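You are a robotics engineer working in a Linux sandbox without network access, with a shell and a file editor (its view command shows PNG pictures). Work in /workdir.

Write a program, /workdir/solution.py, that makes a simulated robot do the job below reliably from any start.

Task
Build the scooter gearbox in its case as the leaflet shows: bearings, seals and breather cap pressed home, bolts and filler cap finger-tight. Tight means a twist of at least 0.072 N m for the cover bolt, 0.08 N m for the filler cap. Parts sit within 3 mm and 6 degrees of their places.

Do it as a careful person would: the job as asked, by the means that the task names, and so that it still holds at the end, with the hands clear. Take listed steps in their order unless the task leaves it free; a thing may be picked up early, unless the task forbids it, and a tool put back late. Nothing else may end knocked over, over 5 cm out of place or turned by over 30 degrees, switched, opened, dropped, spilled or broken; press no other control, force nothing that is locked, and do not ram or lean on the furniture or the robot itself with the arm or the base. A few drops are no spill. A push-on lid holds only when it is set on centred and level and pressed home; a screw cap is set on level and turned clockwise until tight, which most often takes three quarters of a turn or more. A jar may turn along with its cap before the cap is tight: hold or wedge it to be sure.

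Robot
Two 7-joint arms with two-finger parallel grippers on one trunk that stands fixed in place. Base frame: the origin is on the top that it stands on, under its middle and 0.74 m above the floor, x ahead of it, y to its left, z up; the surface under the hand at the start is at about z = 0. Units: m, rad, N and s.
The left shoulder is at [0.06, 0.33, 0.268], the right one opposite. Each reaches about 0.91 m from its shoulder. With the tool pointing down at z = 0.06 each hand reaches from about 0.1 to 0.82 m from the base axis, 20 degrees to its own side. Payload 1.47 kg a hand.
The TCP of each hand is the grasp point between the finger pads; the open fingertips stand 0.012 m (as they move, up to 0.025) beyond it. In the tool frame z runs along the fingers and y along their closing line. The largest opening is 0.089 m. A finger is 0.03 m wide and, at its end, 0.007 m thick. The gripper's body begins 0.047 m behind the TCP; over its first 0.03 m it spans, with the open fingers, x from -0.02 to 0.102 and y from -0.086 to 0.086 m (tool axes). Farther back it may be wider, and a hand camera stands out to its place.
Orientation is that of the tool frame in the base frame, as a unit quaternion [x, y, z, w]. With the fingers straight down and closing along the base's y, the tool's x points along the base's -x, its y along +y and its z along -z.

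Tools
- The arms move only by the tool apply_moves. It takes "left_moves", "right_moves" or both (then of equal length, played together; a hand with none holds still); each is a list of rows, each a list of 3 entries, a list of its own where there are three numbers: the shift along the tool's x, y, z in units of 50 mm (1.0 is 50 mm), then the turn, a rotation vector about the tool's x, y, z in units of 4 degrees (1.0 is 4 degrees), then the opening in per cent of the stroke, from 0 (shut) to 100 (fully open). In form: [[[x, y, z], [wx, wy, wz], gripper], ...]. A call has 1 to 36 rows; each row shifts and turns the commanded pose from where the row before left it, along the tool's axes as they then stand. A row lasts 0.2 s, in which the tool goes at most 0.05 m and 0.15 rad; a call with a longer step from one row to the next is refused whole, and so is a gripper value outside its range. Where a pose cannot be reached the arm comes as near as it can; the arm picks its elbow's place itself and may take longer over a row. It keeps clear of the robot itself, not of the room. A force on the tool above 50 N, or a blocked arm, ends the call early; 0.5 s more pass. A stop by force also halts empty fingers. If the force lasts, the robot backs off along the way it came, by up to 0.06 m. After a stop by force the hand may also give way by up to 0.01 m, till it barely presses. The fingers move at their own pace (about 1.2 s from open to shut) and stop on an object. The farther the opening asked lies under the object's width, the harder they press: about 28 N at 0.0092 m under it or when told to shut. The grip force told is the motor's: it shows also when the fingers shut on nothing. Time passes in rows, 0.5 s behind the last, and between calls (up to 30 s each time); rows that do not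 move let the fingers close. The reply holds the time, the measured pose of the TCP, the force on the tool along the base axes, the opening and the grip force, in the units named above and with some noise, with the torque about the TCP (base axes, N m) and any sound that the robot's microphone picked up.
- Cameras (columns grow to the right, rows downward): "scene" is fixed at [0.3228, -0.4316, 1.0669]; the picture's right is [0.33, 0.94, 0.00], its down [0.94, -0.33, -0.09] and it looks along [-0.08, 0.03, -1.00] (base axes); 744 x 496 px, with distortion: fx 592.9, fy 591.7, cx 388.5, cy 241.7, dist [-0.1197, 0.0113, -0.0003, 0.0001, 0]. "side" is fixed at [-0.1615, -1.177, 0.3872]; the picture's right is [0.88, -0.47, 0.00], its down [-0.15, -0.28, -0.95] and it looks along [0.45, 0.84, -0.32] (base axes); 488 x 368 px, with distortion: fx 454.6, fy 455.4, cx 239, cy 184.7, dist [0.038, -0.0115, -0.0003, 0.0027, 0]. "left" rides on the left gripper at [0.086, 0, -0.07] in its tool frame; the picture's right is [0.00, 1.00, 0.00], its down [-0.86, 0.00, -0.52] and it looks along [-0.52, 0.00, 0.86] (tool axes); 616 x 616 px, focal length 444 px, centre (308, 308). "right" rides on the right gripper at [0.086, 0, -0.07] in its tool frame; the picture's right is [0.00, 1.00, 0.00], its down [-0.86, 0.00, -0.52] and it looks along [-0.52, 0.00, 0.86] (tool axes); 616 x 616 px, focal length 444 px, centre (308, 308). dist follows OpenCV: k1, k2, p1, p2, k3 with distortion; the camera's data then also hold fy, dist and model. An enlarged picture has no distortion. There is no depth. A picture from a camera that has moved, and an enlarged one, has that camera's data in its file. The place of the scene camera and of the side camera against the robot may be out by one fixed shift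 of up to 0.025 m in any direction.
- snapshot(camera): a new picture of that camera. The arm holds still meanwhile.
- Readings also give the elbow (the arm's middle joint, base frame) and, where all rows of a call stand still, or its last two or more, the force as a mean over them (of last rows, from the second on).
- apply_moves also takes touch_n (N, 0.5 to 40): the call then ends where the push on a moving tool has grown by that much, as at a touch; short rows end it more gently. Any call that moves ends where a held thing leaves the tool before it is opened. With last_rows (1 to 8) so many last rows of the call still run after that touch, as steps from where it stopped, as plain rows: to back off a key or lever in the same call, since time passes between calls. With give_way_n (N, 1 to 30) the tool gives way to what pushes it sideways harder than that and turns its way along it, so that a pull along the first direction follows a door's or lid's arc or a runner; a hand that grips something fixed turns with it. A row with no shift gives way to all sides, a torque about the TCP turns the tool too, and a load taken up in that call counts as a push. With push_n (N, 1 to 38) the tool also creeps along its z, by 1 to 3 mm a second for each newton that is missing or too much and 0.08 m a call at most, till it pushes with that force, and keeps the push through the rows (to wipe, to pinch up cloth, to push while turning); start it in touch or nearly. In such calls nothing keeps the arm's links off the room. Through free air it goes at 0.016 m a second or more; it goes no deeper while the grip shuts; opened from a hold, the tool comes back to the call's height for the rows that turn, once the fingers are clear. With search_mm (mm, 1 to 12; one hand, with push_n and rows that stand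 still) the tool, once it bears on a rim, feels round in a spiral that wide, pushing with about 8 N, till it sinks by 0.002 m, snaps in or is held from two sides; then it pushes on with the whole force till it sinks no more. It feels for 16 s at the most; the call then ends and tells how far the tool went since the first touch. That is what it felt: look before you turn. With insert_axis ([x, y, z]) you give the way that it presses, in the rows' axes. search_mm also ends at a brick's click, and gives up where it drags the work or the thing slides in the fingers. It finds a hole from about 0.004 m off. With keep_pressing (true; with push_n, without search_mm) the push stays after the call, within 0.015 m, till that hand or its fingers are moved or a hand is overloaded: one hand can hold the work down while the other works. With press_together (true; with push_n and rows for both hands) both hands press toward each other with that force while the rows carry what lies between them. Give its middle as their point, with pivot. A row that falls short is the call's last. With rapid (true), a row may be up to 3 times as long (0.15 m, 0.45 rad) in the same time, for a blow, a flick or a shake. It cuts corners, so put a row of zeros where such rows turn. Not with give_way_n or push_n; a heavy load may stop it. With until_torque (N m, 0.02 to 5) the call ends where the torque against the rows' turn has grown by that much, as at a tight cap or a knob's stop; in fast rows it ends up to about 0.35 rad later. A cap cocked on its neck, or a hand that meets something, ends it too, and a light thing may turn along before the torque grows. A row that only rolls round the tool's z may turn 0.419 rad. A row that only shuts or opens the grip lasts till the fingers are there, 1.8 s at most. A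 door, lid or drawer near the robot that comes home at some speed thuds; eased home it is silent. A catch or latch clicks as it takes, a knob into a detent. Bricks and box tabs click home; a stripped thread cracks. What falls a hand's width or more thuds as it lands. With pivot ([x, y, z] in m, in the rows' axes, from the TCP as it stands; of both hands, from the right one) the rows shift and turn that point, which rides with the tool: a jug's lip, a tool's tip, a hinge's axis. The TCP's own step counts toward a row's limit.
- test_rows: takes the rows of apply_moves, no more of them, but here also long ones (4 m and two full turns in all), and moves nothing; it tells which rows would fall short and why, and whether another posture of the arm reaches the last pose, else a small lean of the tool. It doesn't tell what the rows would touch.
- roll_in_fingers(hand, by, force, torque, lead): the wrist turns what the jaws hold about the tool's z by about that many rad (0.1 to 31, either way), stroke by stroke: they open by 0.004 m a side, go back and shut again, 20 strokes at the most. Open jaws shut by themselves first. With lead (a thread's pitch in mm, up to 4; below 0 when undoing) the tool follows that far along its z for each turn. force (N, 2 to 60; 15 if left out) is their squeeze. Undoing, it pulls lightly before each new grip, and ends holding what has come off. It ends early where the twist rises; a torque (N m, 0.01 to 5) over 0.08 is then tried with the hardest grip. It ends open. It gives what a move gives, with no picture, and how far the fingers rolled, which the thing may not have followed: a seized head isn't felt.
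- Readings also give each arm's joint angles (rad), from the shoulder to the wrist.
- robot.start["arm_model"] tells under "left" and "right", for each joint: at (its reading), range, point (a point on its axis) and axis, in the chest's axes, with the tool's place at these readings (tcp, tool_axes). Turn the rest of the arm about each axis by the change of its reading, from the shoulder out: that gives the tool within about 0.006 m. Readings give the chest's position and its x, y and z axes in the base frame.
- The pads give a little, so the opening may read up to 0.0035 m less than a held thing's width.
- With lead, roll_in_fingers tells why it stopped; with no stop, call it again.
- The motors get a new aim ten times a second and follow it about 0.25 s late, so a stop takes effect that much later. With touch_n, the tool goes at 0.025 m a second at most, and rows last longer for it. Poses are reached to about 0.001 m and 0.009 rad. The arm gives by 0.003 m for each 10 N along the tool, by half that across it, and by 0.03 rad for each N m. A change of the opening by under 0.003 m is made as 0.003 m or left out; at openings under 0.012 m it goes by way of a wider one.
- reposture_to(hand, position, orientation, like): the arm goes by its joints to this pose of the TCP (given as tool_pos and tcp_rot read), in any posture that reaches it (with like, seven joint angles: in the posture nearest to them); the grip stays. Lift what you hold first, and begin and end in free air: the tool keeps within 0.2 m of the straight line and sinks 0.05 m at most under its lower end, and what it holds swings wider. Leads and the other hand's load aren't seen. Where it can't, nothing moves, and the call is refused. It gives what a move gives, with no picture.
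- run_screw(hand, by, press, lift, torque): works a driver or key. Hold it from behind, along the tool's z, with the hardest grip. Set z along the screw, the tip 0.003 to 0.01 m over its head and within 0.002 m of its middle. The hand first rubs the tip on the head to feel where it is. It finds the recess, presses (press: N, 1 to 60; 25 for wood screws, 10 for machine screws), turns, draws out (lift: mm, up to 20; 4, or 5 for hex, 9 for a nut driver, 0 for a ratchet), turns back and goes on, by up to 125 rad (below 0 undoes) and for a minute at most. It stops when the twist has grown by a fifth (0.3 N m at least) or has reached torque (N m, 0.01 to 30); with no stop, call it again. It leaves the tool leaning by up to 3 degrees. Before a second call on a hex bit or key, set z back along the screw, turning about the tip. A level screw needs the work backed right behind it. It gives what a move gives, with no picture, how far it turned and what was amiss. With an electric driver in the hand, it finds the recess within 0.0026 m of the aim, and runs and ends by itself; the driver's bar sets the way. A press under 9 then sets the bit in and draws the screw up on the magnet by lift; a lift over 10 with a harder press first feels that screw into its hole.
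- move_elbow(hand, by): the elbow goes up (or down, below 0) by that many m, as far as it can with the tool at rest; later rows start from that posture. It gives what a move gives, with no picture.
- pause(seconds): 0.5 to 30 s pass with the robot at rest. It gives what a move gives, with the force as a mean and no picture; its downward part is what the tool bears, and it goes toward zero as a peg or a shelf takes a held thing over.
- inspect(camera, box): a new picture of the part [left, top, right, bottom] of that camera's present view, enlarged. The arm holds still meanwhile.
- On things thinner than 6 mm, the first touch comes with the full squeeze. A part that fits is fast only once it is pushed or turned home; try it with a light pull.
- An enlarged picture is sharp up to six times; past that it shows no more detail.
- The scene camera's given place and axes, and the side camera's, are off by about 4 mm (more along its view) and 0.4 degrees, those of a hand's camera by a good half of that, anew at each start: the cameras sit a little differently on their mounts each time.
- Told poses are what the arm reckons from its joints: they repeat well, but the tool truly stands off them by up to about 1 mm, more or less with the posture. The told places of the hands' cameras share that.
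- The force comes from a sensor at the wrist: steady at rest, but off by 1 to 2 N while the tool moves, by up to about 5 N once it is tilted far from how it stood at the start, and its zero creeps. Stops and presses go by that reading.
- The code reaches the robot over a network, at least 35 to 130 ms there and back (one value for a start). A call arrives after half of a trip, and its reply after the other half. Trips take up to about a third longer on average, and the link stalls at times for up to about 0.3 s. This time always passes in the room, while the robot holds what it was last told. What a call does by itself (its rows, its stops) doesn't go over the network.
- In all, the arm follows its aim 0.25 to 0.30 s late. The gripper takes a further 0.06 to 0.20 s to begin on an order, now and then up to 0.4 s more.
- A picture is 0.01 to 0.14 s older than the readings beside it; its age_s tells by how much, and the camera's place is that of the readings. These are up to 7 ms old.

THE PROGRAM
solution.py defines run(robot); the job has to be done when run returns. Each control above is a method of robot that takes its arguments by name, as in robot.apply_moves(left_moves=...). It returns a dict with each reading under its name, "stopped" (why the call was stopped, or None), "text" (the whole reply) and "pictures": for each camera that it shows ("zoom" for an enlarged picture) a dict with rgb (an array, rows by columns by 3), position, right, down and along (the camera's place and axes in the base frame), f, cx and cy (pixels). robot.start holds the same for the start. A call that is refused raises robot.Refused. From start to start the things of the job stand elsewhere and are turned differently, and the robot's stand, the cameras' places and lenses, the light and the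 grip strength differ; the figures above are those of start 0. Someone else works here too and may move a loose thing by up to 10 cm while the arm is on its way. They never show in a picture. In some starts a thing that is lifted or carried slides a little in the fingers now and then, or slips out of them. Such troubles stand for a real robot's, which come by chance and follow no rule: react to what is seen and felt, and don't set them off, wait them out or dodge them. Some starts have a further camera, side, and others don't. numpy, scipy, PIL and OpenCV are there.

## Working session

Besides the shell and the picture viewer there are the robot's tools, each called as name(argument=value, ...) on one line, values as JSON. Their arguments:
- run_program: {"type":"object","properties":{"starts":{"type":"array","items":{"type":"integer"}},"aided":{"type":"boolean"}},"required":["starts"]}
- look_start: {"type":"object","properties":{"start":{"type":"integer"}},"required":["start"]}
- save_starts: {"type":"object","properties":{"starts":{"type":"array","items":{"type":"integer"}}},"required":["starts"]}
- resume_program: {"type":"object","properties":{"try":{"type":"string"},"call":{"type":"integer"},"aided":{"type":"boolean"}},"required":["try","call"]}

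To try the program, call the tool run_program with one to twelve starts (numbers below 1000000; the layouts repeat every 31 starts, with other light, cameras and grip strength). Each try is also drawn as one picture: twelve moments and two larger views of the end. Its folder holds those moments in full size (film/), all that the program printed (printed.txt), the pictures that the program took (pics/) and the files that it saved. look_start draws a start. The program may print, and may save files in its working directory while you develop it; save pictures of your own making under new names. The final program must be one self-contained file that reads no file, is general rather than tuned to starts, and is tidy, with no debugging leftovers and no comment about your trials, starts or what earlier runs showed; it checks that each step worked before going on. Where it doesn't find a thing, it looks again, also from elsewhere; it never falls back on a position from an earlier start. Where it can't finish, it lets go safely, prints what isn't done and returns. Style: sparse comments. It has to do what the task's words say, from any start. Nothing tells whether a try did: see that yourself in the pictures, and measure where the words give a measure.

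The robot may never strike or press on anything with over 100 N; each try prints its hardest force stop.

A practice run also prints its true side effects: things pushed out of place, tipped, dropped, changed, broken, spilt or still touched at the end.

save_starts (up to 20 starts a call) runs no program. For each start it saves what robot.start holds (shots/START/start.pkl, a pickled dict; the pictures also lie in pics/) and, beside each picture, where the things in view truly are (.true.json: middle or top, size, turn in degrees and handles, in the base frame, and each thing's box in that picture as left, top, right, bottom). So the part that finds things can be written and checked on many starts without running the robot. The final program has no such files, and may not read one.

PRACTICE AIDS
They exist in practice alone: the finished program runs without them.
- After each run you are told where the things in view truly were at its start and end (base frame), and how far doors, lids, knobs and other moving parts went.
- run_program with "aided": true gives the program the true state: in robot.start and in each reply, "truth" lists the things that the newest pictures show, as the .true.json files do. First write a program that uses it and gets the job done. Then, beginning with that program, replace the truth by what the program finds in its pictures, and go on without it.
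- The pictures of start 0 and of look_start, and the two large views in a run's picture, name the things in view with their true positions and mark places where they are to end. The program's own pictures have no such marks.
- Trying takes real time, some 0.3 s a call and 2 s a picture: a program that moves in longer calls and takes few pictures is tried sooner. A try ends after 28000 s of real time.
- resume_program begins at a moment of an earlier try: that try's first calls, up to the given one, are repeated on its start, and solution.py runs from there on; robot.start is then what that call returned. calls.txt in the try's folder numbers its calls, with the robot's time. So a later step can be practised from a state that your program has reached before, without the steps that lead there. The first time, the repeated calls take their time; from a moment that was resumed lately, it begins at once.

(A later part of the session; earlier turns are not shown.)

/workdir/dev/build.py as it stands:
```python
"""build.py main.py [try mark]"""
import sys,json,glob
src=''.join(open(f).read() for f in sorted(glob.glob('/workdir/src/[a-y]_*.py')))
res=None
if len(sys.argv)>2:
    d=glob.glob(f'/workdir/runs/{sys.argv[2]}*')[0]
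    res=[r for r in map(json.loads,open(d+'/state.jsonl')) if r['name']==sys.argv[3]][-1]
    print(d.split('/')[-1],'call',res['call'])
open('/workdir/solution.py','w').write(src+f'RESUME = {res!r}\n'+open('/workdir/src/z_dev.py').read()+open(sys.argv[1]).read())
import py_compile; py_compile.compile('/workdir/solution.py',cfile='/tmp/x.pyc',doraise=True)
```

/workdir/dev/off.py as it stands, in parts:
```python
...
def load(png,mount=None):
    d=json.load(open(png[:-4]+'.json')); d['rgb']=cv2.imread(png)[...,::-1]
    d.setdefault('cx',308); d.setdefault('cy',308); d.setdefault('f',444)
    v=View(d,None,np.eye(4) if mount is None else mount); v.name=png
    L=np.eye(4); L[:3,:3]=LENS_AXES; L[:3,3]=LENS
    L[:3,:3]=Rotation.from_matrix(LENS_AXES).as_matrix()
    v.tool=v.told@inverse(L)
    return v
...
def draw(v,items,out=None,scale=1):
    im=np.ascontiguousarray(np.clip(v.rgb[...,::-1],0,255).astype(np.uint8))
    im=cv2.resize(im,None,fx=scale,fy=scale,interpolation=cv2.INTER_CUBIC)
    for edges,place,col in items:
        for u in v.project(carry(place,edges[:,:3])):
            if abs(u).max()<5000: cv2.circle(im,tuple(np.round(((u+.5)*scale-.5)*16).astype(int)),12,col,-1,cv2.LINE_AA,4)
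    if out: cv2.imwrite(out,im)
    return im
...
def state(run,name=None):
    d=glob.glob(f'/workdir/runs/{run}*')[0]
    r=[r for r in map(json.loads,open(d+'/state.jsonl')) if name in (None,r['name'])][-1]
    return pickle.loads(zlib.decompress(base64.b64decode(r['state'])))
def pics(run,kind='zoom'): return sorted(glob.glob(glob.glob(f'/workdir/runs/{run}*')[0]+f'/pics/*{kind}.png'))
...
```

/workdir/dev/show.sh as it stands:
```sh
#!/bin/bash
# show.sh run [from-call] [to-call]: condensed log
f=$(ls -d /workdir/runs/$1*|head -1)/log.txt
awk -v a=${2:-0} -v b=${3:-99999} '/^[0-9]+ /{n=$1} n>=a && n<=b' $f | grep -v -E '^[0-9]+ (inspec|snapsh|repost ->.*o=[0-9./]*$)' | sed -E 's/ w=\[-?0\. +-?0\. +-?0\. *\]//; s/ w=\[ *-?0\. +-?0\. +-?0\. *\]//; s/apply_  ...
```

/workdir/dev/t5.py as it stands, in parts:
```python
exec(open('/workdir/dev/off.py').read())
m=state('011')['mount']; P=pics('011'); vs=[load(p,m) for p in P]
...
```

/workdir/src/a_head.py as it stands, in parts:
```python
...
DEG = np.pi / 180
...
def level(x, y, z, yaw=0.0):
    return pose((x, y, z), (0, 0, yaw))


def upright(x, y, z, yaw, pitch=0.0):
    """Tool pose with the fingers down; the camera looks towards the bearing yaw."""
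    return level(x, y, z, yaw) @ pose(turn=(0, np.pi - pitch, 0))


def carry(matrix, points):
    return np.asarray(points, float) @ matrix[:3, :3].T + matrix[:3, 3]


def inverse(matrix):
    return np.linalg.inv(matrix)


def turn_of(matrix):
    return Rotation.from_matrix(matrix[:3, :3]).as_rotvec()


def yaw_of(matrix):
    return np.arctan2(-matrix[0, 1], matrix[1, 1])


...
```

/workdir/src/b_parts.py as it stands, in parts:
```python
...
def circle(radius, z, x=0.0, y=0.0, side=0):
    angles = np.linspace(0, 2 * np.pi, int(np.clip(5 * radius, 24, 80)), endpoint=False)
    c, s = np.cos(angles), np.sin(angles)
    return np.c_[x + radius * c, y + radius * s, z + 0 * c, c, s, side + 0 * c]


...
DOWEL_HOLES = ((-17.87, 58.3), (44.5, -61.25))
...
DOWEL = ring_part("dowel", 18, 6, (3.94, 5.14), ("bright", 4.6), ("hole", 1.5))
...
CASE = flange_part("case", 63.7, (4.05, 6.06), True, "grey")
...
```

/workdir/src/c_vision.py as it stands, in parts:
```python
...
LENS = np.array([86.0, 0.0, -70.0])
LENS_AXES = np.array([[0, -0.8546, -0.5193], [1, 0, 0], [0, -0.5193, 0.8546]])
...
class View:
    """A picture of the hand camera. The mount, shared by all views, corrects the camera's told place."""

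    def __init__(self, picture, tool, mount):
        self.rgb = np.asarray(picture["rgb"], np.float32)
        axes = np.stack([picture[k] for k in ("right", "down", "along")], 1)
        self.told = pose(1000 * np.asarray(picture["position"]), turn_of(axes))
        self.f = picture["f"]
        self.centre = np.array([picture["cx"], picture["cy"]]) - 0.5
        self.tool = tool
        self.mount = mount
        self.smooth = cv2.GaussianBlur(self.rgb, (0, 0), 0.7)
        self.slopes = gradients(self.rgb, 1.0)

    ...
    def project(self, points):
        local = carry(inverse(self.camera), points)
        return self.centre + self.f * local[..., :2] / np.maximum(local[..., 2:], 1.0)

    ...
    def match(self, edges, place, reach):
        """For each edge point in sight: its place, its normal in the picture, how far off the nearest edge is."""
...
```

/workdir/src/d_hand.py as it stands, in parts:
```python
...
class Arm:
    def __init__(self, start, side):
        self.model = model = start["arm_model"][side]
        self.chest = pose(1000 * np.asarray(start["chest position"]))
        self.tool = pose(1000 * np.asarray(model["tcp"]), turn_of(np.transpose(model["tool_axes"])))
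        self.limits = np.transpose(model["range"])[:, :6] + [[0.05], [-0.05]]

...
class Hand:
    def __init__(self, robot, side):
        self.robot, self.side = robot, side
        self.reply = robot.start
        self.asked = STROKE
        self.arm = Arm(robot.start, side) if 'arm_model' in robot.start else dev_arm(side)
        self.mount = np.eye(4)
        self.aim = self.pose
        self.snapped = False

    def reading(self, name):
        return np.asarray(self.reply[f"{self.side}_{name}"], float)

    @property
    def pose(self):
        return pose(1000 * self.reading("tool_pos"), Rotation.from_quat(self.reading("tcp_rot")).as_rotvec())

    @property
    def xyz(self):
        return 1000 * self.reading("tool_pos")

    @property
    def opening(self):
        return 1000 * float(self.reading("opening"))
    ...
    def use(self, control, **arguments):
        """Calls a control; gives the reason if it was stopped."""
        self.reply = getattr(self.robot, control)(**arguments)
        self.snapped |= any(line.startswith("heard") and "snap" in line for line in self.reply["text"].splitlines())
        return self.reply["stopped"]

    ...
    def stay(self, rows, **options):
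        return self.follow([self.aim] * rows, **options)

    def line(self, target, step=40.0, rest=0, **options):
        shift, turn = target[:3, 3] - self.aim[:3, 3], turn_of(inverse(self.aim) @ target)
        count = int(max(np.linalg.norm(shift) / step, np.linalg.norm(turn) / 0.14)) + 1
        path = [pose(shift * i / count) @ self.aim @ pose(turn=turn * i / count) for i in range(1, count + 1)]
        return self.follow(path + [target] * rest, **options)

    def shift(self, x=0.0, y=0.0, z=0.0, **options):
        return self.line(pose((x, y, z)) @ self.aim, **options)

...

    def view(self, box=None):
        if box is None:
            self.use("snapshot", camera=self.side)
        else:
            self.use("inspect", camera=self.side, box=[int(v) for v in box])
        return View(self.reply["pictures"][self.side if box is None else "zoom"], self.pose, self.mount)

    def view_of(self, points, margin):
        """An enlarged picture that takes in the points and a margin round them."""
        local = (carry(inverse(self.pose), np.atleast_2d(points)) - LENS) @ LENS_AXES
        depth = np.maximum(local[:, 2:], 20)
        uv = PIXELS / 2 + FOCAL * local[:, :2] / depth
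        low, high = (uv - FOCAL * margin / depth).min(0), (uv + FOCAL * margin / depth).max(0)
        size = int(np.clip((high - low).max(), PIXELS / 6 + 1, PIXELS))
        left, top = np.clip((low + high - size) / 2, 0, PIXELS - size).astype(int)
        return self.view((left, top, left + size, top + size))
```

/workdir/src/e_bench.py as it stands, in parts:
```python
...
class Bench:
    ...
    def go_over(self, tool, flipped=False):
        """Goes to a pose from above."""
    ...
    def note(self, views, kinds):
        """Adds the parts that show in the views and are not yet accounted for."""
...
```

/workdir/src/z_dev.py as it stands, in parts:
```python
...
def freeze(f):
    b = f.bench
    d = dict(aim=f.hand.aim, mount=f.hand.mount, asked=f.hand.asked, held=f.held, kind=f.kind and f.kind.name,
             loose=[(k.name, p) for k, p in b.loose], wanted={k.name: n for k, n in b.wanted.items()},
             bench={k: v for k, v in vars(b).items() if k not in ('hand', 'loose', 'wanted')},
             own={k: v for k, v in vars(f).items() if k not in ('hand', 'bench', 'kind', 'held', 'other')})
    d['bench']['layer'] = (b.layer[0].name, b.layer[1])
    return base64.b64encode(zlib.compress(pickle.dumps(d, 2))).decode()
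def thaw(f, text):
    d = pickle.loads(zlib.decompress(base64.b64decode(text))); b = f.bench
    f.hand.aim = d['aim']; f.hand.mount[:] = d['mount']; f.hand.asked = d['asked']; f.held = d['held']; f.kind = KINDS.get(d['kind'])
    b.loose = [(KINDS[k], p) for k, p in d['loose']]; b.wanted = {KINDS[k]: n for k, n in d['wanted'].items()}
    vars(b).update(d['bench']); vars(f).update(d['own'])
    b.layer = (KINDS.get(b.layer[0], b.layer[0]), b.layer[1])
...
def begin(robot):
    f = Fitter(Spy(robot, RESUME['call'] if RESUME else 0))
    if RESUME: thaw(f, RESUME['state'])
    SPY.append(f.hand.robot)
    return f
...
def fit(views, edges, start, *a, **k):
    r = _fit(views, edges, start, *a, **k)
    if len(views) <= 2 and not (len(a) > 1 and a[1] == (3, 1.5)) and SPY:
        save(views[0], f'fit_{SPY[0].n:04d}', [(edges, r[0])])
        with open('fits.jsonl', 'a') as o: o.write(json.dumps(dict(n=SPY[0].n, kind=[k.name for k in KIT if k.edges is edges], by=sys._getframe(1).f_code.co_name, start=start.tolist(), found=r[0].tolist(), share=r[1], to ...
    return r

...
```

resume_program(try="019_start0", call=560)

```text
start 0: the program crashed; ended at 654 s after 4 calls; force stops 0; side effects: none; picture: runs/020_start0/film.png
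truly, at the start (base frame, m): input shaft middle [0.417, -0.317, 0.047], turned -87.0 degrees; countershaft middle [0.422, -0.402, 0.032], turned -87.0 degrees; output shaft middle [0.427, -0.487, 0.052], turned -87.0 degrees; final gear middle [0.273, -0.648, 0.011], turned -94.0 degrees; thrust washer middle [0.386, -0.597, 0.015], turned -106.0 degrees; hollow dowel middle [0.116, -0.6, 0.009], turned -68.0 degrees; hollow dowel middle [0.203, -0.604, 0.009], turned -57.0 degrees; case gasket middle [0.375, -0.154, 0.013], turned -97.0 degrees; gearbox cover middle [0.176, -0.138, 0.009], turned -68.0 degrees; small ball bearing middle [0.156, -0.641, 0.005], turned -98.0 degrees; medium ball bearing middle [0.157, -0.718, 0.006], turned -82.0 degrees; large ball bearing middle [0.07, -0.696, 0.006], turned -77.0 degrees; cover bolt middle [0.448, -0.548, 0.018], turned -88.0 degrees; cover bolt middle [0.45, -0.584, 0.018], turned -88.0 degrees; cover bolt middle [0.451, -0.62, 0.018], turned -88.0 degrees; cover bolt middle [0.452, -0.656, 0.018], turned -88.0 degrees
truly, at the end (base frame, m): input shaft middle [0.24, -0.373, 0.059], turned 94.0 degrees; countershaft middle [0.24, -0.423, 0.045], turned 91.0 degrees; output shaft middle [0.24, -0.477, 0.066], turned -87.0 degrees; final gear middle [0.24, -0.477, 0.054], turned -90.0 degrees; thrust washer middle [0.24, -0.423, 0.059], turned -83.0 degrees; hollow dowel middle [0.298, -0.413, 0.065], turned 36.0 degrees; hollow dowel middle [0.203, -0.604, 0.009], turned -57.0 degrees; case gasket middle [0.375, -0.154, 0.013], turned -97.0 degrees; gearbox cover middle [0.176, -0.138, 0.009], turned -68.0 degrees; small ball bearing middle [0.24, -0.373, 0.021], turned 162.0 degrees; cover bolt middle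 [0.448, -0.548, 0.018], turned -88.0 degrees; cover bolt middle [0.45, -0.584, 0.018], turned -88.0 degrees; cover bolt middle [0.451, -0.62, 0.018], turned -88.0 degrees; cover bolt middle [0.452, -0.656, 0.018], turned -88.0 degrees; small oil seal middle [0.389, -0.675, 0.005], turned -103.0 degrees; large oil seal middle [0.391, -0.748, 0.005], turned -85.0 degrees
Traceback (most recent call last):
  File "solution.py", line 1058, in run
    f.pick(DOWEL)
    ~~~~~~^^^^^^^
  File "solution.py", line 850, in pick
    place = self.look_closely(kind, known)
  File "solution.py", line 835, in look_closely
    view = self.hand.view_of(carry(place, ((0, 0, 0), (0, 0, -kind.height))), kind.radius + 14)
  File "solution.py", line 650, in view_of
    return self.view((left, top, left + size, top + size))
           ~~~~~~~~~^^^^^^^^^^^^^^^^^^^^^^^^^^^^^^^^^^^^^^
  File "solution.py", line 640, in view
    return View(self.reply["pictures"][self.side if box is None else "zoom"], self.pose, self.mount)
                                                                              ^^^^^^^^^
  File "solution.py", line 525, in pose
    return pose(1000 * self.reading("tool_pos"), Rotation.from_quat(self.reading("tcp_rot")).as_rotvec())
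                       ~~~~~~~~~~~~^^^^^^^^^^^^
  File "solution.py", line 521, in reading
    return np.asarray(self.reply[f"{self.side}_{name}"], float)
                      ~~~~~~~~~~^^^^^^^^^^^^^^^^^^^^^^^
KeyError: 'right_tool_pos'
```

```bash
cd /workdir && dev/show.sh 020 | grep -v -E '^[0-9]+ (r[0-9]+|repost) ' | cut -c1-160
```

```text
(no output)
```

```bash
cd /workdir && python - <<'E'
s=open('src/d_hand.py').read()
a=s.index('    def view(self, box=None)'); b=s.index('    def view_of(')
new='''    def view(self, box=None):
        """Takes a picture. The camera's place is also a fresh reading of the pose, and one that suits the picture."""
        if box is None:
            picture = self.robot.snapshot(camera=self.side)["pictures"][self.side]
        else:
            picture = self.robot.inspect(camera=self.side, box=[int(v) for v in box])["pictures"]["zoom"]
        view = View(picture, self.mount)
        self.lenses.append(inverse(self.told_pose()) @ view.told)
        self.pose = view.told @ inverse(np.mean(self.lenses, 0))
        view.tool = self.pose
        return view

'''
s=s[:a]+new+s[b:]
s=s.replace('''    @property
    def pose(self):
''','''    def told_pose(self):
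''')
s=s.replace('''        return 1000 * self.reading("tool_pos")

    @property
    def opening''','''        return self.pose[:3, 3]

    @property
    def opening''')
s=s.replace("        self.aim = self.pose\n        self.snapped = False","        self.lenses = []\n        self.aim = self.pose = self.told_pose()\n        self.snapped = False")
s=s.replace("        self.snapped |= any(","        self.pose = self.told_pose()\n        self.snapped |= any(")
open('src/d_hand.py','w').write(s)
s=open('src/c_vision.py').read()
s=s.replace("def __init__(self, picture, tool, mount):","def __init__(self, picture, mount):").replace("        self.tool = tool\n","")
open('src/c_vision.py','w').write(s)
s=open('dev/off.py').read()
s=s.replace("View(d,None,np.eye(4)","View(d,np.eye(4)").replace("L[:3,3]=LENS\n","L[:3,3]=(85.3,-.39,-69.7)\n")
open('dev/off.py','w').write(s)
s=open('src/z_dev.py').read()
s=s.replace("d = dict(aim=f.hand.aim,","d = dict(lens=np.mean(f.hand.lenses, 0), aim=f.hand.aim,")
s=s.replace("    f.hand.aim = d['aim'];","    f.hand.lenses = [d.get('lens', pose((85.3, -0.39, -69.68), np.array([.05, .145, .087]) * DEG) @ pose(turn=Rotation.from_matrix(LENS_AXES).as_rotvec()))] * 30\n    f.hand.aim = d['aim'];")
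open('src/z_dev.py','w').write(s)
E
python dev/build.py dev/m5.py 019_start0 'dowel 1'
```

```text
019_start0 call 560
```

resume_program(try="019_start0", call=560)

```text
start 0: the program ran to its end; ended at 883 s after 219 calls; force stops 0; side effects: none; picture: runs/021_start0/film.png
truly, at the start (base frame, m): input shaft middle [0.417, -0.317, 0.047], turned -87.0 degrees; countershaft middle [0.422, -0.402, 0.032], turned -87.0 degrees; output shaft middle [0.427, -0.487, 0.052], turned -87.0 degrees; final gear middle [0.273, -0.648, 0.011], turned -94.0 degrees; thrust washer middle [0.386, -0.597, 0.015], turned -106.0 degrees; hollow dowel middle [0.116, -0.6, 0.009], turned -68.0 degrees; hollow dowel middle [0.203, -0.604, 0.009], turned -57.0 degrees; case gasket middle [0.375, -0.154, 0.013], turned -97.0 degrees; gearbox cover middle [0.176, -0.138, 0.009], turned -68.0 degrees; small ball bearing middle [0.156, -0.641, 0.005], turned -98.0 degrees; medium ball bearing middle [0.157, -0.718, 0.006], turned -82.0 degrees; large ball bearing middle [0.07, -0.696, 0.006], turned -77.0 degrees; cover bolt middle [0.448, -0.548, 0.018], turned -88.0 degrees; cover bolt middle [0.45, -0.584, 0.018], turned -88.0 degrees; cover bolt middle [0.451, -0.62, 0.018], turned -88.0 degrees; cover bolt middle [0.452, -0.656, 0.018], turned -88.0 degrees
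truly, at the end (base frame, m): input shaft middle [0.24, -0.373, 0.059], turned 94.0 degrees; countershaft middle [0.24, -0.423, 0.045], turned 91.0 degrees; output shaft middle [0.24, -0.477, 0.066], turned -87.0 degrees; final gear middle [0.24, -0.477, 0.054], turned -90.0 degrees; thrust washer middle [0.24, -0.423, 0.059], turned -83.0 degrees; hollow dowel middle [0.298, -0.413, 0.065], turned 36.0 degrees; hollow dowel middle [0.179, -0.475, 0.065], turned -161.0 degrees; case gasket middle [0.239, -0.432, 0.065], turned -90.0 degrees; gearbox cover middle [0.239, -0.432, 0.074], turned -90.0 degrees; medium ball bearing middle [0.24, -0.423, 0.022], turned 103.0 degrees; cover bolt middle [0.448, -0.548, 0.018], turned -88.0 degrees; cover bolt middle [0.45, -0.584, 0.018], turned -88.0 degrees; cover bolt middle [0.451, -0.62, 0.018], turned -88.0 degrees; cover bolt middle [0.452, -0.656, 0.018], turned -88.0 degrees; small oil seal middle [0.389, -0.675, 0.005], turned -103.0 degrees; large oil seal middle [0.391, -0.748, 0.005], turned -85.0 degrees
```

```bash
cd /workdir && dev/show.sh 021 | grep -v -E '^[0-9]+ (r[0-9]+|repost) ' | cut -c1-160
```

```text
 look dowel [-1.57 0.64 -0.07] -0.07 1.00
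 ref [-0.59 0.36 -0.22] [-0.12 -0.07] 1.00
 grip 12.00 [0.15 0.29 0.22]
572 reposture_to REFUSED it found no way there; nothing moved
575 reposture_to REFUSED it found no way there; nothing moved
 hold [ 0.09 0.27 12.47] [-0.49 -0.26 12.66] [-0.3 -0.26 12.47] [-0.07 -0.02] 1.00 [ 85.3 -0.38 -69.68]
 locate [ 0.04 -0.08 0.35] 0.05 0.74
 locate [ 0.14 -0.52 0.81] 0.01 0.56
 lined [0.15 0.83 0.15]
 lined [ 0.19 0.23 -0.25]
 fed 3.45 [-1.4 1.2 9.6]
 hold [-0.3 -0.26 12.47] [-0.55 -0.26 12.68] [-0.34 -0.26 12.47] [ 0.15 -0.02] 1.00 [ 85.29 -0.39 -69.67]
 lined [-0.27 0.86 -0.35]
 lined [ 0.43 0.46 -0.45]
 lined [-0.27 0.76 -0.15]
 lined [0.09 0.06 0.05]
 fed 3.55 [-1.1 1.5 9.9]
 hold [-0.34 -0.26 12.47] [-0.57 -0.25 12.68] [-0.36 -0.25 12.48] [0.34 0.04] 1.00 [ 85.3 -0.39 -69.67]
 lined [ 0.54 0.17 -0.35]
 lined [ 0.24 0.13 -0.15]
 fed 0.75 [-0.2 -1.2 8.1]
 press 76.60 [-1.4 2.4 18.7]
 press 73.80 [-3. 4.2 29.9]
 press 73.70 [-2.8 3.5 40.6]
===== dowel 2 at call 638
 look gasket [-2.55 -1.27 3.35] -1.16 0.77
 ref [-0.39 0.08 0.02] [0.02 0.33] 0.64
 grip 6.30 [ 0.59 0.16 -0.11]
653 reposture_to REFUSED it found no way there; nothing moved
656 reposture_to REFUSED it found no way there; nothing moved
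 hold [-1.43 49. 20.28] [ 0.09 48.97 21. ] [ 0.09 48.97 21. ] [0.5 0.29] 0.49 [ 85.29 -0.38 -69.69]
 locate [ 0.13 -0.55 -0.04] -0.05 0.48
 locate [-0.25 -0.36 0.4 ] 0.00 0.37
===== gasket above at call 672
 hold [ 0.09 48.97 21. ] [ 0.35 49. 20.68] [ 0.35 49. 20.68] [0.37 0.32] 0.49 [ 85.29 -0.37 -69.71]
 lined [ 0.14 0.18 -0.34]
 fed 0.06 [-0.5 -0.2 0.4]
 locate [-0.39 0.03 -0.66] 0.10 0.58
===== gasket at call 688
 look cover [ 2.56 -1.01 3.68] -0.47 0.94
 ref [-0.17 0.08 0.61] [-0.18 -0.07] 0.76
 grip 42.00 [ 0.17 -0.25 0.66]
703 reposture_to REFUSED it found no way there; nothing moved
705 reposture_to REFUSED it found no way there; nothing moved
 hold [-0.04 46.84 26.06] [ 0.54 46.4 25.43] [ 0.54 46.4 25.43] [0.01 0.08] 0.73 [ 85.28 -0.36 -69.69]
 locate [-0.17 0.51 0.19] 0.15 0.33
 locate [-0.32 0.36 -0.02] 0.09 0.34
===== cover above at call 720
 hold [ 0.54 46.4 25.43] [ 0.53 46.41 25.4 ] [ 0.53 46.41 25.4 ] [0. 0.07] 0.71 [ 85.28 -0.34 -69.68]
 lined [-0.13 0.21 -0.41]
 fed -0.01 [ 0.4 -0.1 0. ]
 lined [-0.43 -0.19 0.79]
 lined [-0.03 0.41 0.09]
 lined [0.17 0.21 0.59]
 fed -0.61 [ 0.6 -0.3 0.3]
===== cover low at call 759
 fed 1.28 [-1.1 2.6 10.1]
 locate [ 0.33 0.26 -0.19] 0.05 0.73
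===== cover at call 779
```

```bash
cd /workdir && W=132 dev/show.sh 021 586 632 | sed -E 's/ g=0.0//; s/ yaw=[0-9.]+//; s/ T=.*//; s/t=[0-9]+ //'; python - <<'E'
import json,numpy as np
exec(open('/workdir/dev/off.py').read())
for r in map(json.loads,open('runs/021_start0/fits.jsonl')):
    if r['by']=='locate' and r['n']<600: print(r['n'],carry(np.array(r['found']),(*DOWEL_HOLES[1],0)))
E
```

```text
586 r4 d=[ 0.1 -0.1 85.7] -> p=[ 179. -475.1 154.1] tilt=[-0.1 0.1] F=[-0.3 -0.4 0.1]
 hold [ 0.09 0.27 12.47] [-0.49 -0.26 12.66] [-0.3 -0.26 12.47] [-0.07 -0.02] 1.00 [ 85.3 -0.38 -69.68]
 locate [ 0.04 -0.08 0.35] 0.05 0.74
589 r5 d=[ 0.4 0.4 55. ] w=[ 0.1 0. -0. ] touch_n=6 -> p=[ 178.6 -474.6 99. ] tilt=[-0.1 0.2] F=[-0.8 -0.4 0.3]
 locate [ 0.14 -0.52 0.81] 0.01 0.56
591 r1 d=[ 0. -0.4 2.4] touch_n=6 -> p=[ 178.8 -474.6 97. ] tilt=[-0. 0.1] F=[-0.6 -0.2 0.2]
 lined [0.15 0.83 0.15]
592 r1 d=[-0. -0. -3.] -> p=[ 179.1 -476.1 99.7] tilt=[-0. 0.2] F=[-0.7 -0.4 0. ]
593 r2 d=[0. 0. 3.] touch_n=6 -> p=[ 178.9 -475.2 96.6] tilt=[-0.1 0.1] F=[-0.5 -0.1 0. ]
 lined [ 0.19 0.23 -0.25]
594 r1 d=[0. 0. 1.3] -> p=[ 179. -475.3 95.5] tilt=[-0.1 0.1] F=[-0.4 -0.2 0.4]
595 r1 d=[0. 0. 1.3] -> p=[ 178.9 -475.4 94.8] tilt=[-0. 0.1] F=[-0.3 -0.3 1. ]
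596 r1 d=[0. 0. 1.3] -> p=[ 178.9 -475.4 94.8] tilt=[-0. 0.2] F=[-1.4 0.6 6.7]
597 r1 d=[0.1 0.2 1.3] -> p=[ 178.9 -475.4 94.8] tilt=[-0. 0.2] F=[-1.9 1.1 9.6]
 fed 3.45 [-1.4 1.2 9.6]
598 r4 d=[-0. -0. -7.2] -> p=[ 179. -475.2 99. ] tilt=[-0.1 0.1] F=[-0.3 0.2 -0.2]
 hold [-0.3 -0.26 12.47] [-0.55 -0.26 12.68] [-0.34 -0.26 12.47] [ 0.15 -0.02] 1.00 [ 85.29 -0.39 -69.67]
600 r1 d=[-1.1 0.1 2. ] w=[0. 0.2 0. ] touch_n=6 -> p=[ 179.2 -474.1 96.5] tilt=[-0.1 0.1] F=[-0.4 -0.1 -0.1] T
 lined [-0.27 0.86 -0.35]
601 r1 d=[ 0. -0. -3.] -> p=[ 180. -474.4 100.3] tilt=[-0. 0.1] F=[-0.4 0. -0.3]
602 r2 d=[-0. 0. 3.] touch_n=6 -> p=[ 179.9 -474.5 96.4] tilt=[-0.1 0.1] F=[-0.1 -0.2 0.3]
 lined [ 0.43 0.46 -0.45]
603 r1 d=[ 0. -0. -3.] -> p=[ 180. -474.7 99.5] tilt=[-0. 0.1] F=[-0.5 -0.1 -0.1]
604 r2 d=[-0. 0. 3.] touch_n=6 -> p=[ 179.2 -474.2 96.7] tilt=[-0.1 0.1] F=[-0.6 -0.3 -0.1]
 lined [-0.27 0.76 -0.15]
605 r1 d=[ 0. -0. -3.] -> p=[ 180.5 -474.7 100. ] tilt=[-0. 0.1] F=[-0.4 -0.1 0.1]
606 r2 d=[-0. 0. 3.] touch_n=6 -> p=[ 179.5 -474.9 96.9] tilt=[-0. 0.1] F=[-0.6 -0.2 -0.1]
 lined [0.09 0.06 0.05]
607 r1 d=[-0. 0. 1.3] -> p=[ 179.7 -474.6 95.3] tilt=[-0.1 0.2] F=[-1. -0.3 -0.1]
608 r1 d=[-0. 0. 1.3] -> p=[ 180. -474.9 94.9] tilt=[-0. 0.1] F=[-0.2 0. 1.7]
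609 r1 d=[-0. 0. 1.3] -> p=[ 180. -474.9 94.9] tilt=[-0.1 0.1] F=[-1. 0.5 6.7]
610 r1 d=[-0. 0. 1.3] -> p=[ 180.1 -474.9 94.9] tilt=[-0.1 0.1] F=[-1.7 1.3 9.8]
 fed 3.55 [-1.1 1.5 9.9]
611 r4 d=[ 0. -0. -7.2] -> p=[ 179.8 -474.4 98.8] tilt=[-0.1 0.1] F=[-0.6 0. 0. ]
 hold [-0.34 -0.26 12.47] [-0.57 -0.25 12.68] [-0.36 -0.25 12.48] [0.34 0.04] 1.00 [ 85.3 -0.39 -69.67]
613 r1 d=[ 1.9 -0.5 2. ] w=[-0.1 0.2 -0. ] touch_n=6 -> p=[ 178.2 -475.8 96.5] tilt=[-0.1 0.1] F=[-0.8 0.1 0.3]
 lined [ 0.54 0.17 -0.35]
614 r1 d=[ 0. 0. -3.] -> p=[ 178. -476.2 100.1] tilt=[-0. 0.1] F=[-0.2 -0.3 -0.4]
615 r2 d=[-0. -0. 3.] touch_n=6 -> p=[ 177.9 -475.9 96.7] tilt=[-0.1 0.2] F=[-0.5 -0.3 -0.2]
 lined [ 0.24 0.13 -0.15]
616 r1 d=[-0. -0. 1.3] -> p=[ 178. -476.2 95.6] tilt=[-0.1 0.1] F=[-0.4 -0.1 0. ]
617 r1 d=[-0. -0. 1.3] -> p=[ 177.9 -476. 94.9] tilt=[-0.1 0.1] F=[-0.3 -0.3 0.4]
618 r1 d=[-0. -0. 1.3] -> p=[ 177.9 -475.8 94.1] tilt=[-0.1 0.2] F=[-0.9 0.9 3.4]
619 r1 d=[0. 0.3 1.3] -> p=[ 177.9 -475.7 94. ] tilt=[-0.1 0.2] F=[-1.4 0.8 6.3]
620 r1 d=[0.1 0.3 1.3] -> p=[ 177.9 -475.6 92.6] tilt=[-0.1 0.2] F=[-0.9 0.7 6.2]
621 r1 d=[0. 0.2 1.3] -> p=[ 177.9 -475.5 92.1] tilt=[-0.1 -0. ] F=[-0.7 -1.5 7.9]
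 fed 0.75 [-0.2 -1.2 8.1]
623 r2 d=[-0.4 -0.4 -3. ] -> p=[ 178. -475.8 92.1] tilt=[-0.1 0.1] F=[-0.1 -0.1 0.3]
624 r2 d=[0. 0. 0.] g=18.0 -> p=[ 178. -475.8 92.1] tilt=[-0.1 0.1] F=[-0.6 -0.4 0.7]
625 r5 d=[ 0.1 0. -22.5] g=18.0 -> p=[ 178.1 -475.6 115. ] tilt=[-0. 0.1] F=[-0.8 -0.3 0.1]
626 r2 d=[0. 0. 0.] -> p=[ 178.1 -475.6 114.9] tilt=[-0. 0.1] F=[-0.5 -0.2 0. ]
627 r11 d=[-1.1 -0.3 15.4] w=[ 0. -0.3 0. ] touch_n=4 -> p=[ 179.3 -474.9 103.6] tilt=[-0. 0.1] F=[-0.4 0.2 0.9
628 r3 d=[0. 0. 3.9] -> p=[ 179.6 -475. 103. ] tilt=[-0.1 0.2] F=[-2.2 1.5 10.4]
629 r3 d=[0.2 0.3 3.2] -> p=[ 179.4 -474.8 101.4] tilt=[-0. 0.1] F=[-0.8 1.6 15.3]
630 r2 d=[0. 0.2 1.7] -> p=[ 179.4 -474.8 100.8] tilt=[-0. 0.2] F=[-1.4 2.4 18.7]
 press 76.60 [-1.4 2.4 18.7]
631 r3 d=[0.1 0.4 3.7] -> p=[ 179.3 -475.3 98.4] tilt=[-0. 0.2] F=[-1.8 2.9 22.2]
632 r2 d=[0.1 0.5 2.6] -> p=[ 179.3 -475.2 98. ] tilt=[-0.1 0.2] F=[-3. 4.2 29.9]
 press 73.80 [-3. 4.2 29.9]
588 [ 178.9  -475.15   63.86]
590 [ 178.97 -475.54   64.48]
```

```bash
cd /workdir && cat > /tmp/d.py <<'E'
exec(open('/workdir/dev/off.py').read())
np.set_printoptions(precision=2,suppress=True,linewidth=200)
st=state('021','dowel 2'); mount=st['mount']; case=st['bench']['case']
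def resid(v,edges,c,out,sc=2):
    im=draw(v,[],scale=sc)
    pts,n,off,w=v.match(edges,c,0.7); uv=v.project(pts)
    for u,nn,o,ww in zip(uv,n,off,w):
        a=(u+.5)*sc-.5; b=a+nn*o*25
        if ww>0: cv2.line(im,tuple((a*16).astype(int)),tuple((b*16).astype(int)),(0,0,255),1,cv2.LINE_AA,4)
        cv2.circle(im,tuple((a*16).astype(int)),16,(0,255,0),-1,cv2.LINE_AA,4)
    cv2.imwrite(out,im[300:1000])
for p in pics('021','right'):
    v=load(p,mount)
    if abs(v.tool[0,3]-179)<3 and v.tool[2,3]<160:
        for sp in ((1,1,.5,.002,.002,.003),(2,2,2,.01,.01,.01)):
            c,sh=fit([v],CASE.edges,case,sp,(1.5,.7,.35))
            hole=carry(c,(*DOWEL_HOLES[1],0))
            print(p[-14:],v.tool[:3,3],'case',c[:3,3],turn_of(inverse(level(0,0,0,yaw_of(c)))@c)/DEG,round(sh,2),'hole',hole)
        if 98<v.tool[2,3]<100: resid(v,CASE.edges,c,'/tmp/r.jpg')
E
python /tmp/d.py
```

```text
/640_right.png [ 179.02 -474.99  154.  ] case [ 240.19 -430.71   64.05] [0.08 0.13 0.  ] 0.74 hole [ 178.9  -475.15   63.86]
/640_right.png [ 179.02 -474.99  154.  ] case [ 240.18 -430.71   64.06] [0.07 0.13 0.  ] 0.74 hole [ 178.89 -475.15   63.88]
/643_right.png [ 178.92 -474.91   99.09] case [ 240.3  -431.14   64.51] [-0.02  0.06 -0.  ] 0.56 hole [ 178.97 -475.54   64.48]
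/643_right.png [ 178.92 -474.91   99.09] case [ 240.26 -431.14   64.53] [-0.04  0.05 -0.  ] 0.56 hole [ 178.93 -475.51   64.54]
/675_right.png [ 178.   -475.51   92.4 ] case [ 239.88 -430.75   64.51] [-0.07  0.02 -0.  ] 0.54 hole [ 178.54 -475.13   64.57]
/675_right.png [ 178.   -475.51   92.4 ] case [ 239.82 -430.74   64.54] [-0.12 -0.01  0.  ] 0.53 hole [ 178.45 -475.08   64.68]
/691_right.png [ 179.74 -474.96  137.52] case [ 240.28 -430.87   64.23] [0.06 0.1  0.  ] 0.71 hole [ 178.98 -475.31   64.09]
/691_right.png [ 179.74 -474.96  137.52] case [ 240.26 -430.87   64.25] [0.04 0.09 0.  ] 0.71 hole [ 178.96 -475.3    64.13]
```

View /tmp/r.jpg

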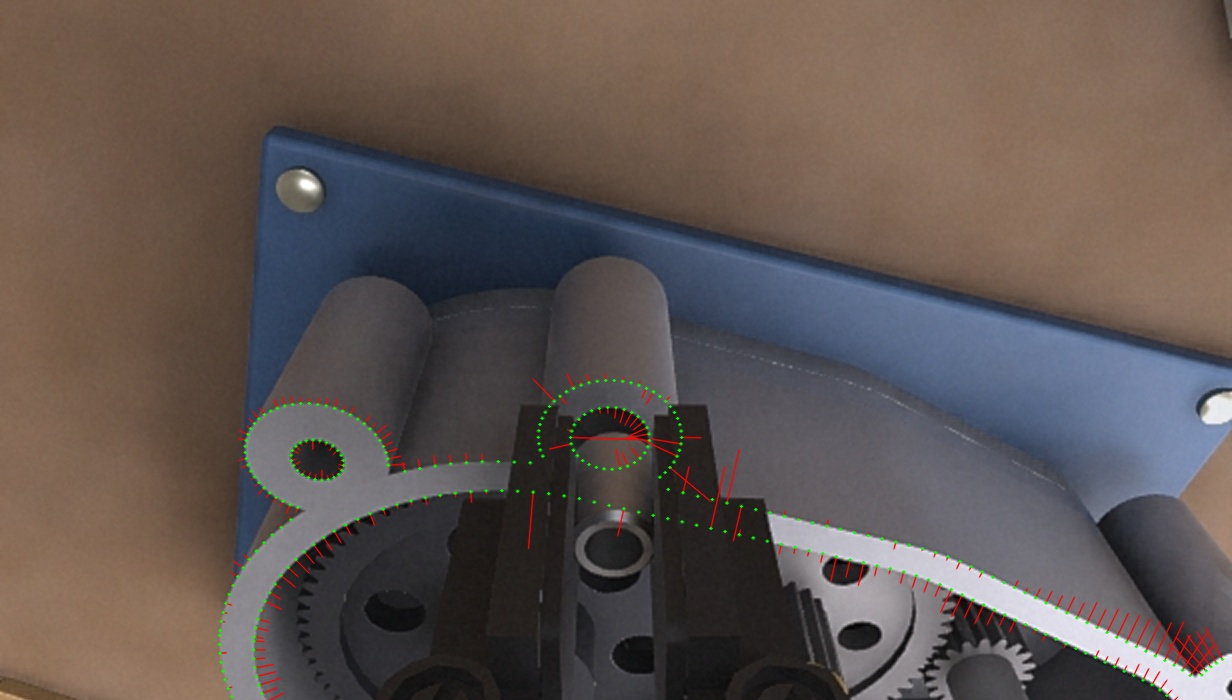

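```bash
cd /workdir && cat > /tmp/d.py <<'E'
exec(open('/workdir/dev/off.py').read())
np.set_printoptions(precision=2,suppress=True,linewidth=200)
st=state('021','dowel 2'); mount=st['mount']; case=st['bench']['case']
ims=[]
for run,names in (('021',('640','643','675')),('019',('650',))):
  for p in pics(run,'right'):
    if p[-13:-10] in names:
        v=load(p,mount)
        z=12.47 if run=='021' else 16.79
        d,s=fit([v],DOWEL.edges,level(*carry(v.tool,(-.3,-.26,z))),(1,1,.01,.001,.001,.001))
        c,sh=fit([v],CASE.edges,case,(1,1,.5,.002,.002,.003),(1.5,.7,.35))
        hole=c@level(*DOWEL_HOLES[1],0)
        print(p[-14:],(inverse(v.tool)@d)[:3,3],'foot-hole',(d[:3,3]-hole[:3,3]-(0,0,18))@v.tool[:3,:3])
        im=draw(v,[(circle(6,-17.2),d,(0,0,255)),(circle(5.2,-18),d,(255,0,0)),(DOWEL.edges,d,(0,0,255)),(circle(6.06,0),hole,(0,255,0))],scale=6)
        ims.append(im[2010:2700,1650:2050])
cv2.imwrite('/tmp/r.jpg',np.hstack(ims))
E
python /tmp/d.py
```

```text
/640_right.png [-0.72 -0.04 12.47] foot-hole [ -0.8    0.28 -59.67]
/643_right.png [-0.75 -0.09 12.47] foot-hole [-0.83  0.57 -4.14]
/675_right.png [-0.74 -0.09 12.47] foot-hole [-0.11 -0.33  2.64]
/650_right.png [-0.57 -0.16 16.79] foot-hole [-1.43 -0.76  0.1 ]
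```

View /tmp/r.jpg

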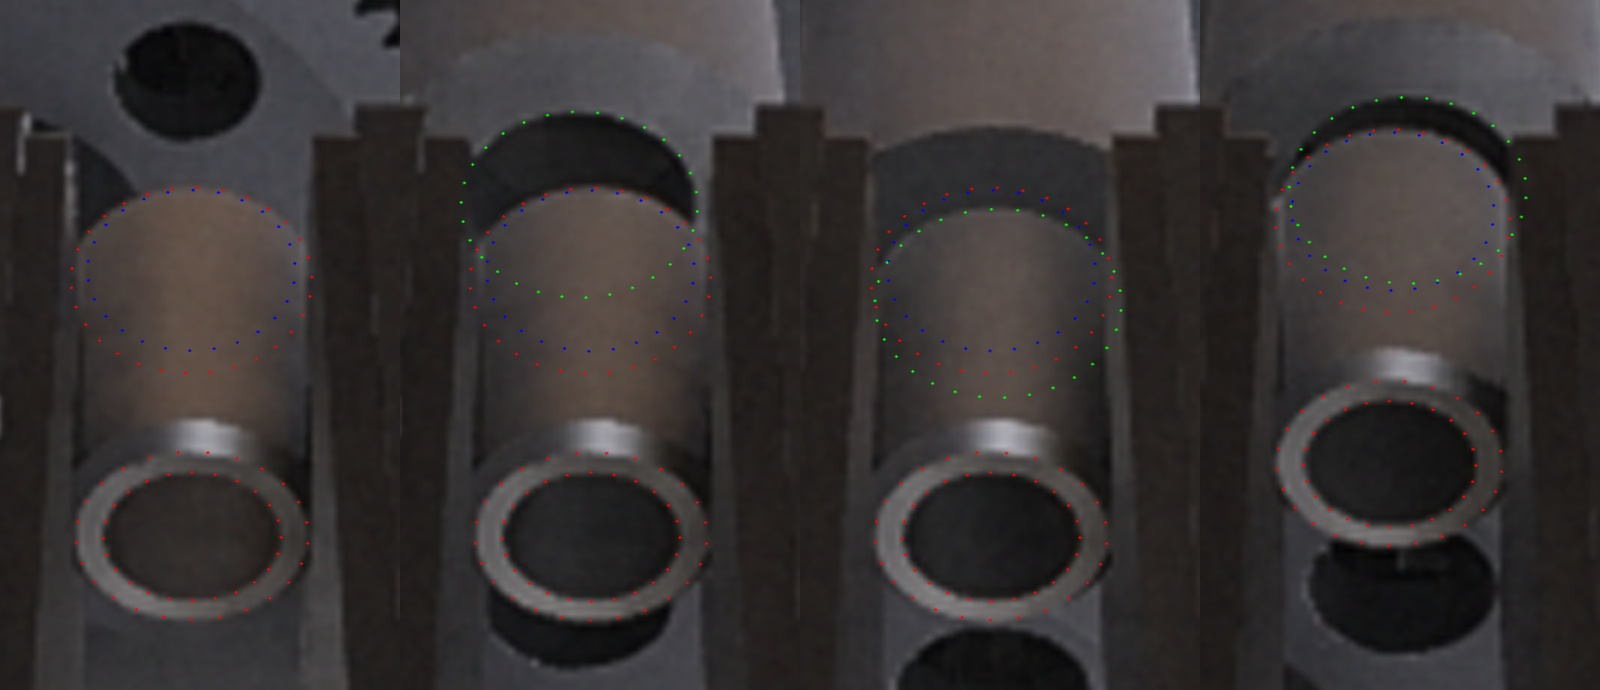

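```bash
cd /workdir && cat > /tmp/d.py <<'E'
exec(open('/workdir/dev/off.py').read())
np.set_printoptions(precision=3,suppress=True,linewidth=200)
L=pose((85.3,-.39,-69.7))@pose(turn=Rotation.from_matrix(LENS_AXES).as_rotvec())
D=[];E=[]
for f in glob.glob('runs/015_start[09]/fits.jsonl')+['runs/019_start0/fits.jsonl']:
    R={r['n']:r for r in map(json.loads,open(f))}
    for n,r in R.items():
        T=np.array(r['told'])@inverse(L); e=inverse(np.array(r['tool']))@T
        E.append(np.r_[e[:3,3],turn_of(e)/DEG,(inverse(np.array(r['tool']))@np.array(r['told']))[:3,3]])
        if n+1 in R and np.allclose(r['tool'],R[n+1]['tool']):
            d=inverse(T)@np.array(R[n+1]['told'])@inverse(L); D.append(np.r_[d[:3,3],turn_of(d)/DEG,(np.array(r['told'])-np.array(R[n+1]['told']))[:3,3]])
D=np.array(D);E=np.array(E)
print(len(D),'pic-pic at TCP, rot, at lens',D.mean(0),D.std(0)/2**.5)
print(len(E),'pic-reading',E.mean(0),E.std(0))
E
python /tmp/d.py
```

```text
17 pic-pic at TCP, rot, at lens [ 0.013 -0.034 -0.074 -0.002 -0.003  0.001 -0.041  0.035 -0.071] [0.078 0.067 0.097 0.01  0.004 0.003 0.077 0.059 0.096]
119 pic-reading [  0.138  -0.078   0.195   0.035   0.14    0.042  85.268  -0.362 -69.713] [0.192 0.233 0.217 0.111 0.077 0.062 0.185 0.17  0.205]
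```

```bash
cd /workdir && cat > dev/m4.py <<'E'
def run(robot):
    f = begin(robot); hand, bench = f.hand, f.bench
    L = np.mean(hand.lenses, 0)
    def probe(tag):
        a = hand.told_pose(); v = hand.view(); p = v.told @ inverse(L)
        hand.stay(1); b = hand.told_pose()
        hand.use('pause', seconds=0.5); c = hand.told_pose()
        note(tag, 'a-aim', a[:3,3]-hand.aim[:3,3], 'pic-a', p[:3,3]-a[:3,3], 'b-a', b[:3,3]-a[:3,3], 'c-a', c[:3,3]-a[:3,3], 'rot pic-a', turn_of(inverse(a)@p)/DEG)
    bench.go_over(upright(179,-475,130,15*DEG), True)
    for i in range(3):
        hand.line(upright(179,-475,150,15*DEG), rest=1); probe('hi')
        hand.line(upright(179,-475,120,15*DEG), step=15, rest=1, touch_n=6); probe('lo touch')
        hand.shift(z=3); probe('up3')
        hand.shift(z=-3, step=3, touch_n=6); probe('down3')
        hand.shift(z=-1.3); probe('down1')
E
python dev/build.py dev/m4.py 021_start0 'dowel 2'
```

```text
021_start0 call 638
```

resume_program(try="021_start0", call=638)

```text
start 0: the program ran to its end; ended at 784 s after 61 calls; force stops 0; side effects: none; picture: runs/022_start0/film.png
truly, at the start (base frame, m): input shaft middle [0.417, -0.317, 0.047], turned -87.0 degrees; countershaft middle [0.422, -0.402, 0.032], turned -87.0 degrees; output shaft middle [0.427, -0.487, 0.052], turned -87.0 degrees; final gear middle [0.273, -0.648, 0.011], turned -94.0 degrees; thrust washer middle [0.386, -0.597, 0.015], turned -106.0 degrees; hollow dowel middle [0.116, -0.6, 0.009], turned -68.0 degrees; hollow dowel middle [0.203, -0.604, 0.009], turned -57.0 degrees; case gasket middle [0.375, -0.154, 0.013], turned -97.0 degrees; gearbox cover middle [0.176, -0.138, 0.009], turned -68.0 degrees; small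 ball bearing middle [0.156, -0.641, 0.005], turned -98.0 degrees; medium ball bearing middle [0.157, -0.718, 0.006], turned -82.0 degrees; large ball bearing middle [0.07, -0.696, 0.006], turned -77.0 degrees; cover bolt middle [0.448, -0.548, 0.018], turned -88.0 degrees; cover bolt middle [0.45, -0.584, 0.018], turned -88.0 degrees; cover bolt middle [0.451, -0.62, 0.018], turned -88.0 degrees; cover bolt middle [0.452, -0.656, 0.018], turned -88.0 degrees
truly, at the end (base frame, m): input shaft middle [0.24, -0.373, 0.059], turned 94.0 degrees; countershaft middle [0.24, -0.423, 0.045], turned 91.0 degrees; output shaft middle [0.24, -0.477, 0.066], turned -87.0 degrees; final gear middle [0.24, -0.477, 0.054], turned -90.0 degrees; thrust washer middle [0.24, -0.423, 0.059], turned -83.0 degrees; hollow dowel middle [0.298, -0.413, 0.065], turned 36.0 degrees; hollow dowel middle [0.179, -0.475, 0.065], turned -161.0 degrees; case gasket middle [0.375, -0.154, 0.013], turned -97.0 degrees; gearbox cover middle [0.176, -0.138, 0.009], turned -68.0 degrees; small ball bearing middle [0.24, -0.373, 0.021], turned 162.0 degrees; medium ball bearing middle [0.24, -0.423, 0.022], turned 103.0 degrees; large ball bearing middle [0.24, -0.477, 0.022], turned -77.0 degrees; cover bolt middle [0.448, -0.548, 0.018], turned -88.0 degrees; cover bolt middle [0.45, -0.584, 0.018], turned -88.0 degrees; cover bolt middle [0.451, -0.62, 0.018], turned -88.0 degrees; cover bolt middle [0.452, -0.656, 0.018], turned -88.0 degrees
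```

```bash
cd /workdir && dev/show.sh 022 | grep -E 'a-aim' | cut -c1-200
```

```text
 hi a-aim [0.1 0.5 0.2] pic-a [0.33 0.11 0.33] b-a [ 0.2 -0.1 0.3] c-a [ 0.2 -0.1 0.2] rot pic-a [-0.06 -0.18 -0.09]
 lo touch a-aim [0.3 0. 0.1] pic-a [0.19 0.13 0.19] b-a [0.1 0.1 0.1] c-a [0.1 0.1 0.1] rot pic-a [-0.04 -0.15 -0.01]
 up3 a-aim [0.4 0.2 0.1] pic-a [0.31 0.2 0.32] b-a [-0.1 -0.1 -0.1] c-a [-0.1 0. -0.1] rot pic-a [-0.03 -0.13 -0.11]
 down3 a-aim [ 0.1 -0.1 0.1] pic-a [0.2 0.33 0.1 ] b-a [0.1 0. 0.1] c-a [0.1 0. 0.1] rot pic-a [-0.05 -0.16 -0.12]
 down1 a-aim [0.1 0.1 0.2] pic-a [0.43 0.21 0.33] b-a [0. 0. 0.] c-a [0. 0. 0.] rot pic-a [-0.05 -0.07 -0.11]
 hi a-aim [0.1 0.3 0.1] pic-a [0.08 0.2 0.19] b-a [ 0. -0.1 -0.2] c-a [ 0. -0.1 -0.1] rot pic-a [-0.05 -0.11 -0.09]
 lo touch a-aim [-0.2 0.1 0. ] pic-a [ 0.19 0.13 -0.02] b-a [0.1 0. 0.1] c-a [0.1 0. 0. ] rot pic-a [-0.05 -0.15 -0. ]
 up3 a-aim [0. 0.2 0. ] pic-a [0.19 0.02 0.5 ] b-a [ 0.1 -0.1 0. ] c-a [ 0.1 -0.1 0. ] rot pic-a [-0.04 -0.11 -0.12]
 down3 a-aim [ 0.3 -0.3 0.1] pic-a [0. 0.23 0.3 ] b-a [0.1 0. 0.1] c-a [0.1 0. 0.1] rot pic-a [-0.06 -0.16 -0.1 ]
 down1 a-aim [-0.1 -0.2 0.7] pic-a [0.63 0.31 0.13] b-a [0.1 0. 0.1] c-a [0.1 0. 0.1] rot pic-a [-0.04 -0.18 -0.1 ]
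 hi a-aim [-0.6 0.4 0.1] pic-a [0.21 0.09 0.32] b-a [-0.1 0. -0.1] c-a [-0.1 0. -0.1] rot pic-a [-0.05 -0.12 -0.08]
 lo touch a-aim [-0.1 -0.1 -0.1] pic-a [0.11 0.19 0.2 ] b-a [0.2 0. 0.1] c-a [0.2 0. 0.1] rot pic-a [-0.04 -0.16 -0.1 ]
 up3 a-aim [0.1 0. 0.1] pic-a [0.19 0.02 0.1 ] b-a [-0.2 0. -0.1] c-a [-0.2 0. -0.1] rot pic-a [-0.03 -0.12 -0. ]
 down3 a-aim [-0.2 -0.3 0.4] pic-a [0.2 0.09 0.09] b-a [0.1 0. 0. ] c-a [0.1 0. 0. ] rot pic-a [-0.03 -0.15 -0.1 ]
 down1 a-aim [ 0. -0.4 0.7] pic-a [0.14 0.42 0.15] b-a [0. 0. 0.1] c-a [0. 0. 0.1] rot pic-a [-0.05 -0.19 -0.1 ]
```

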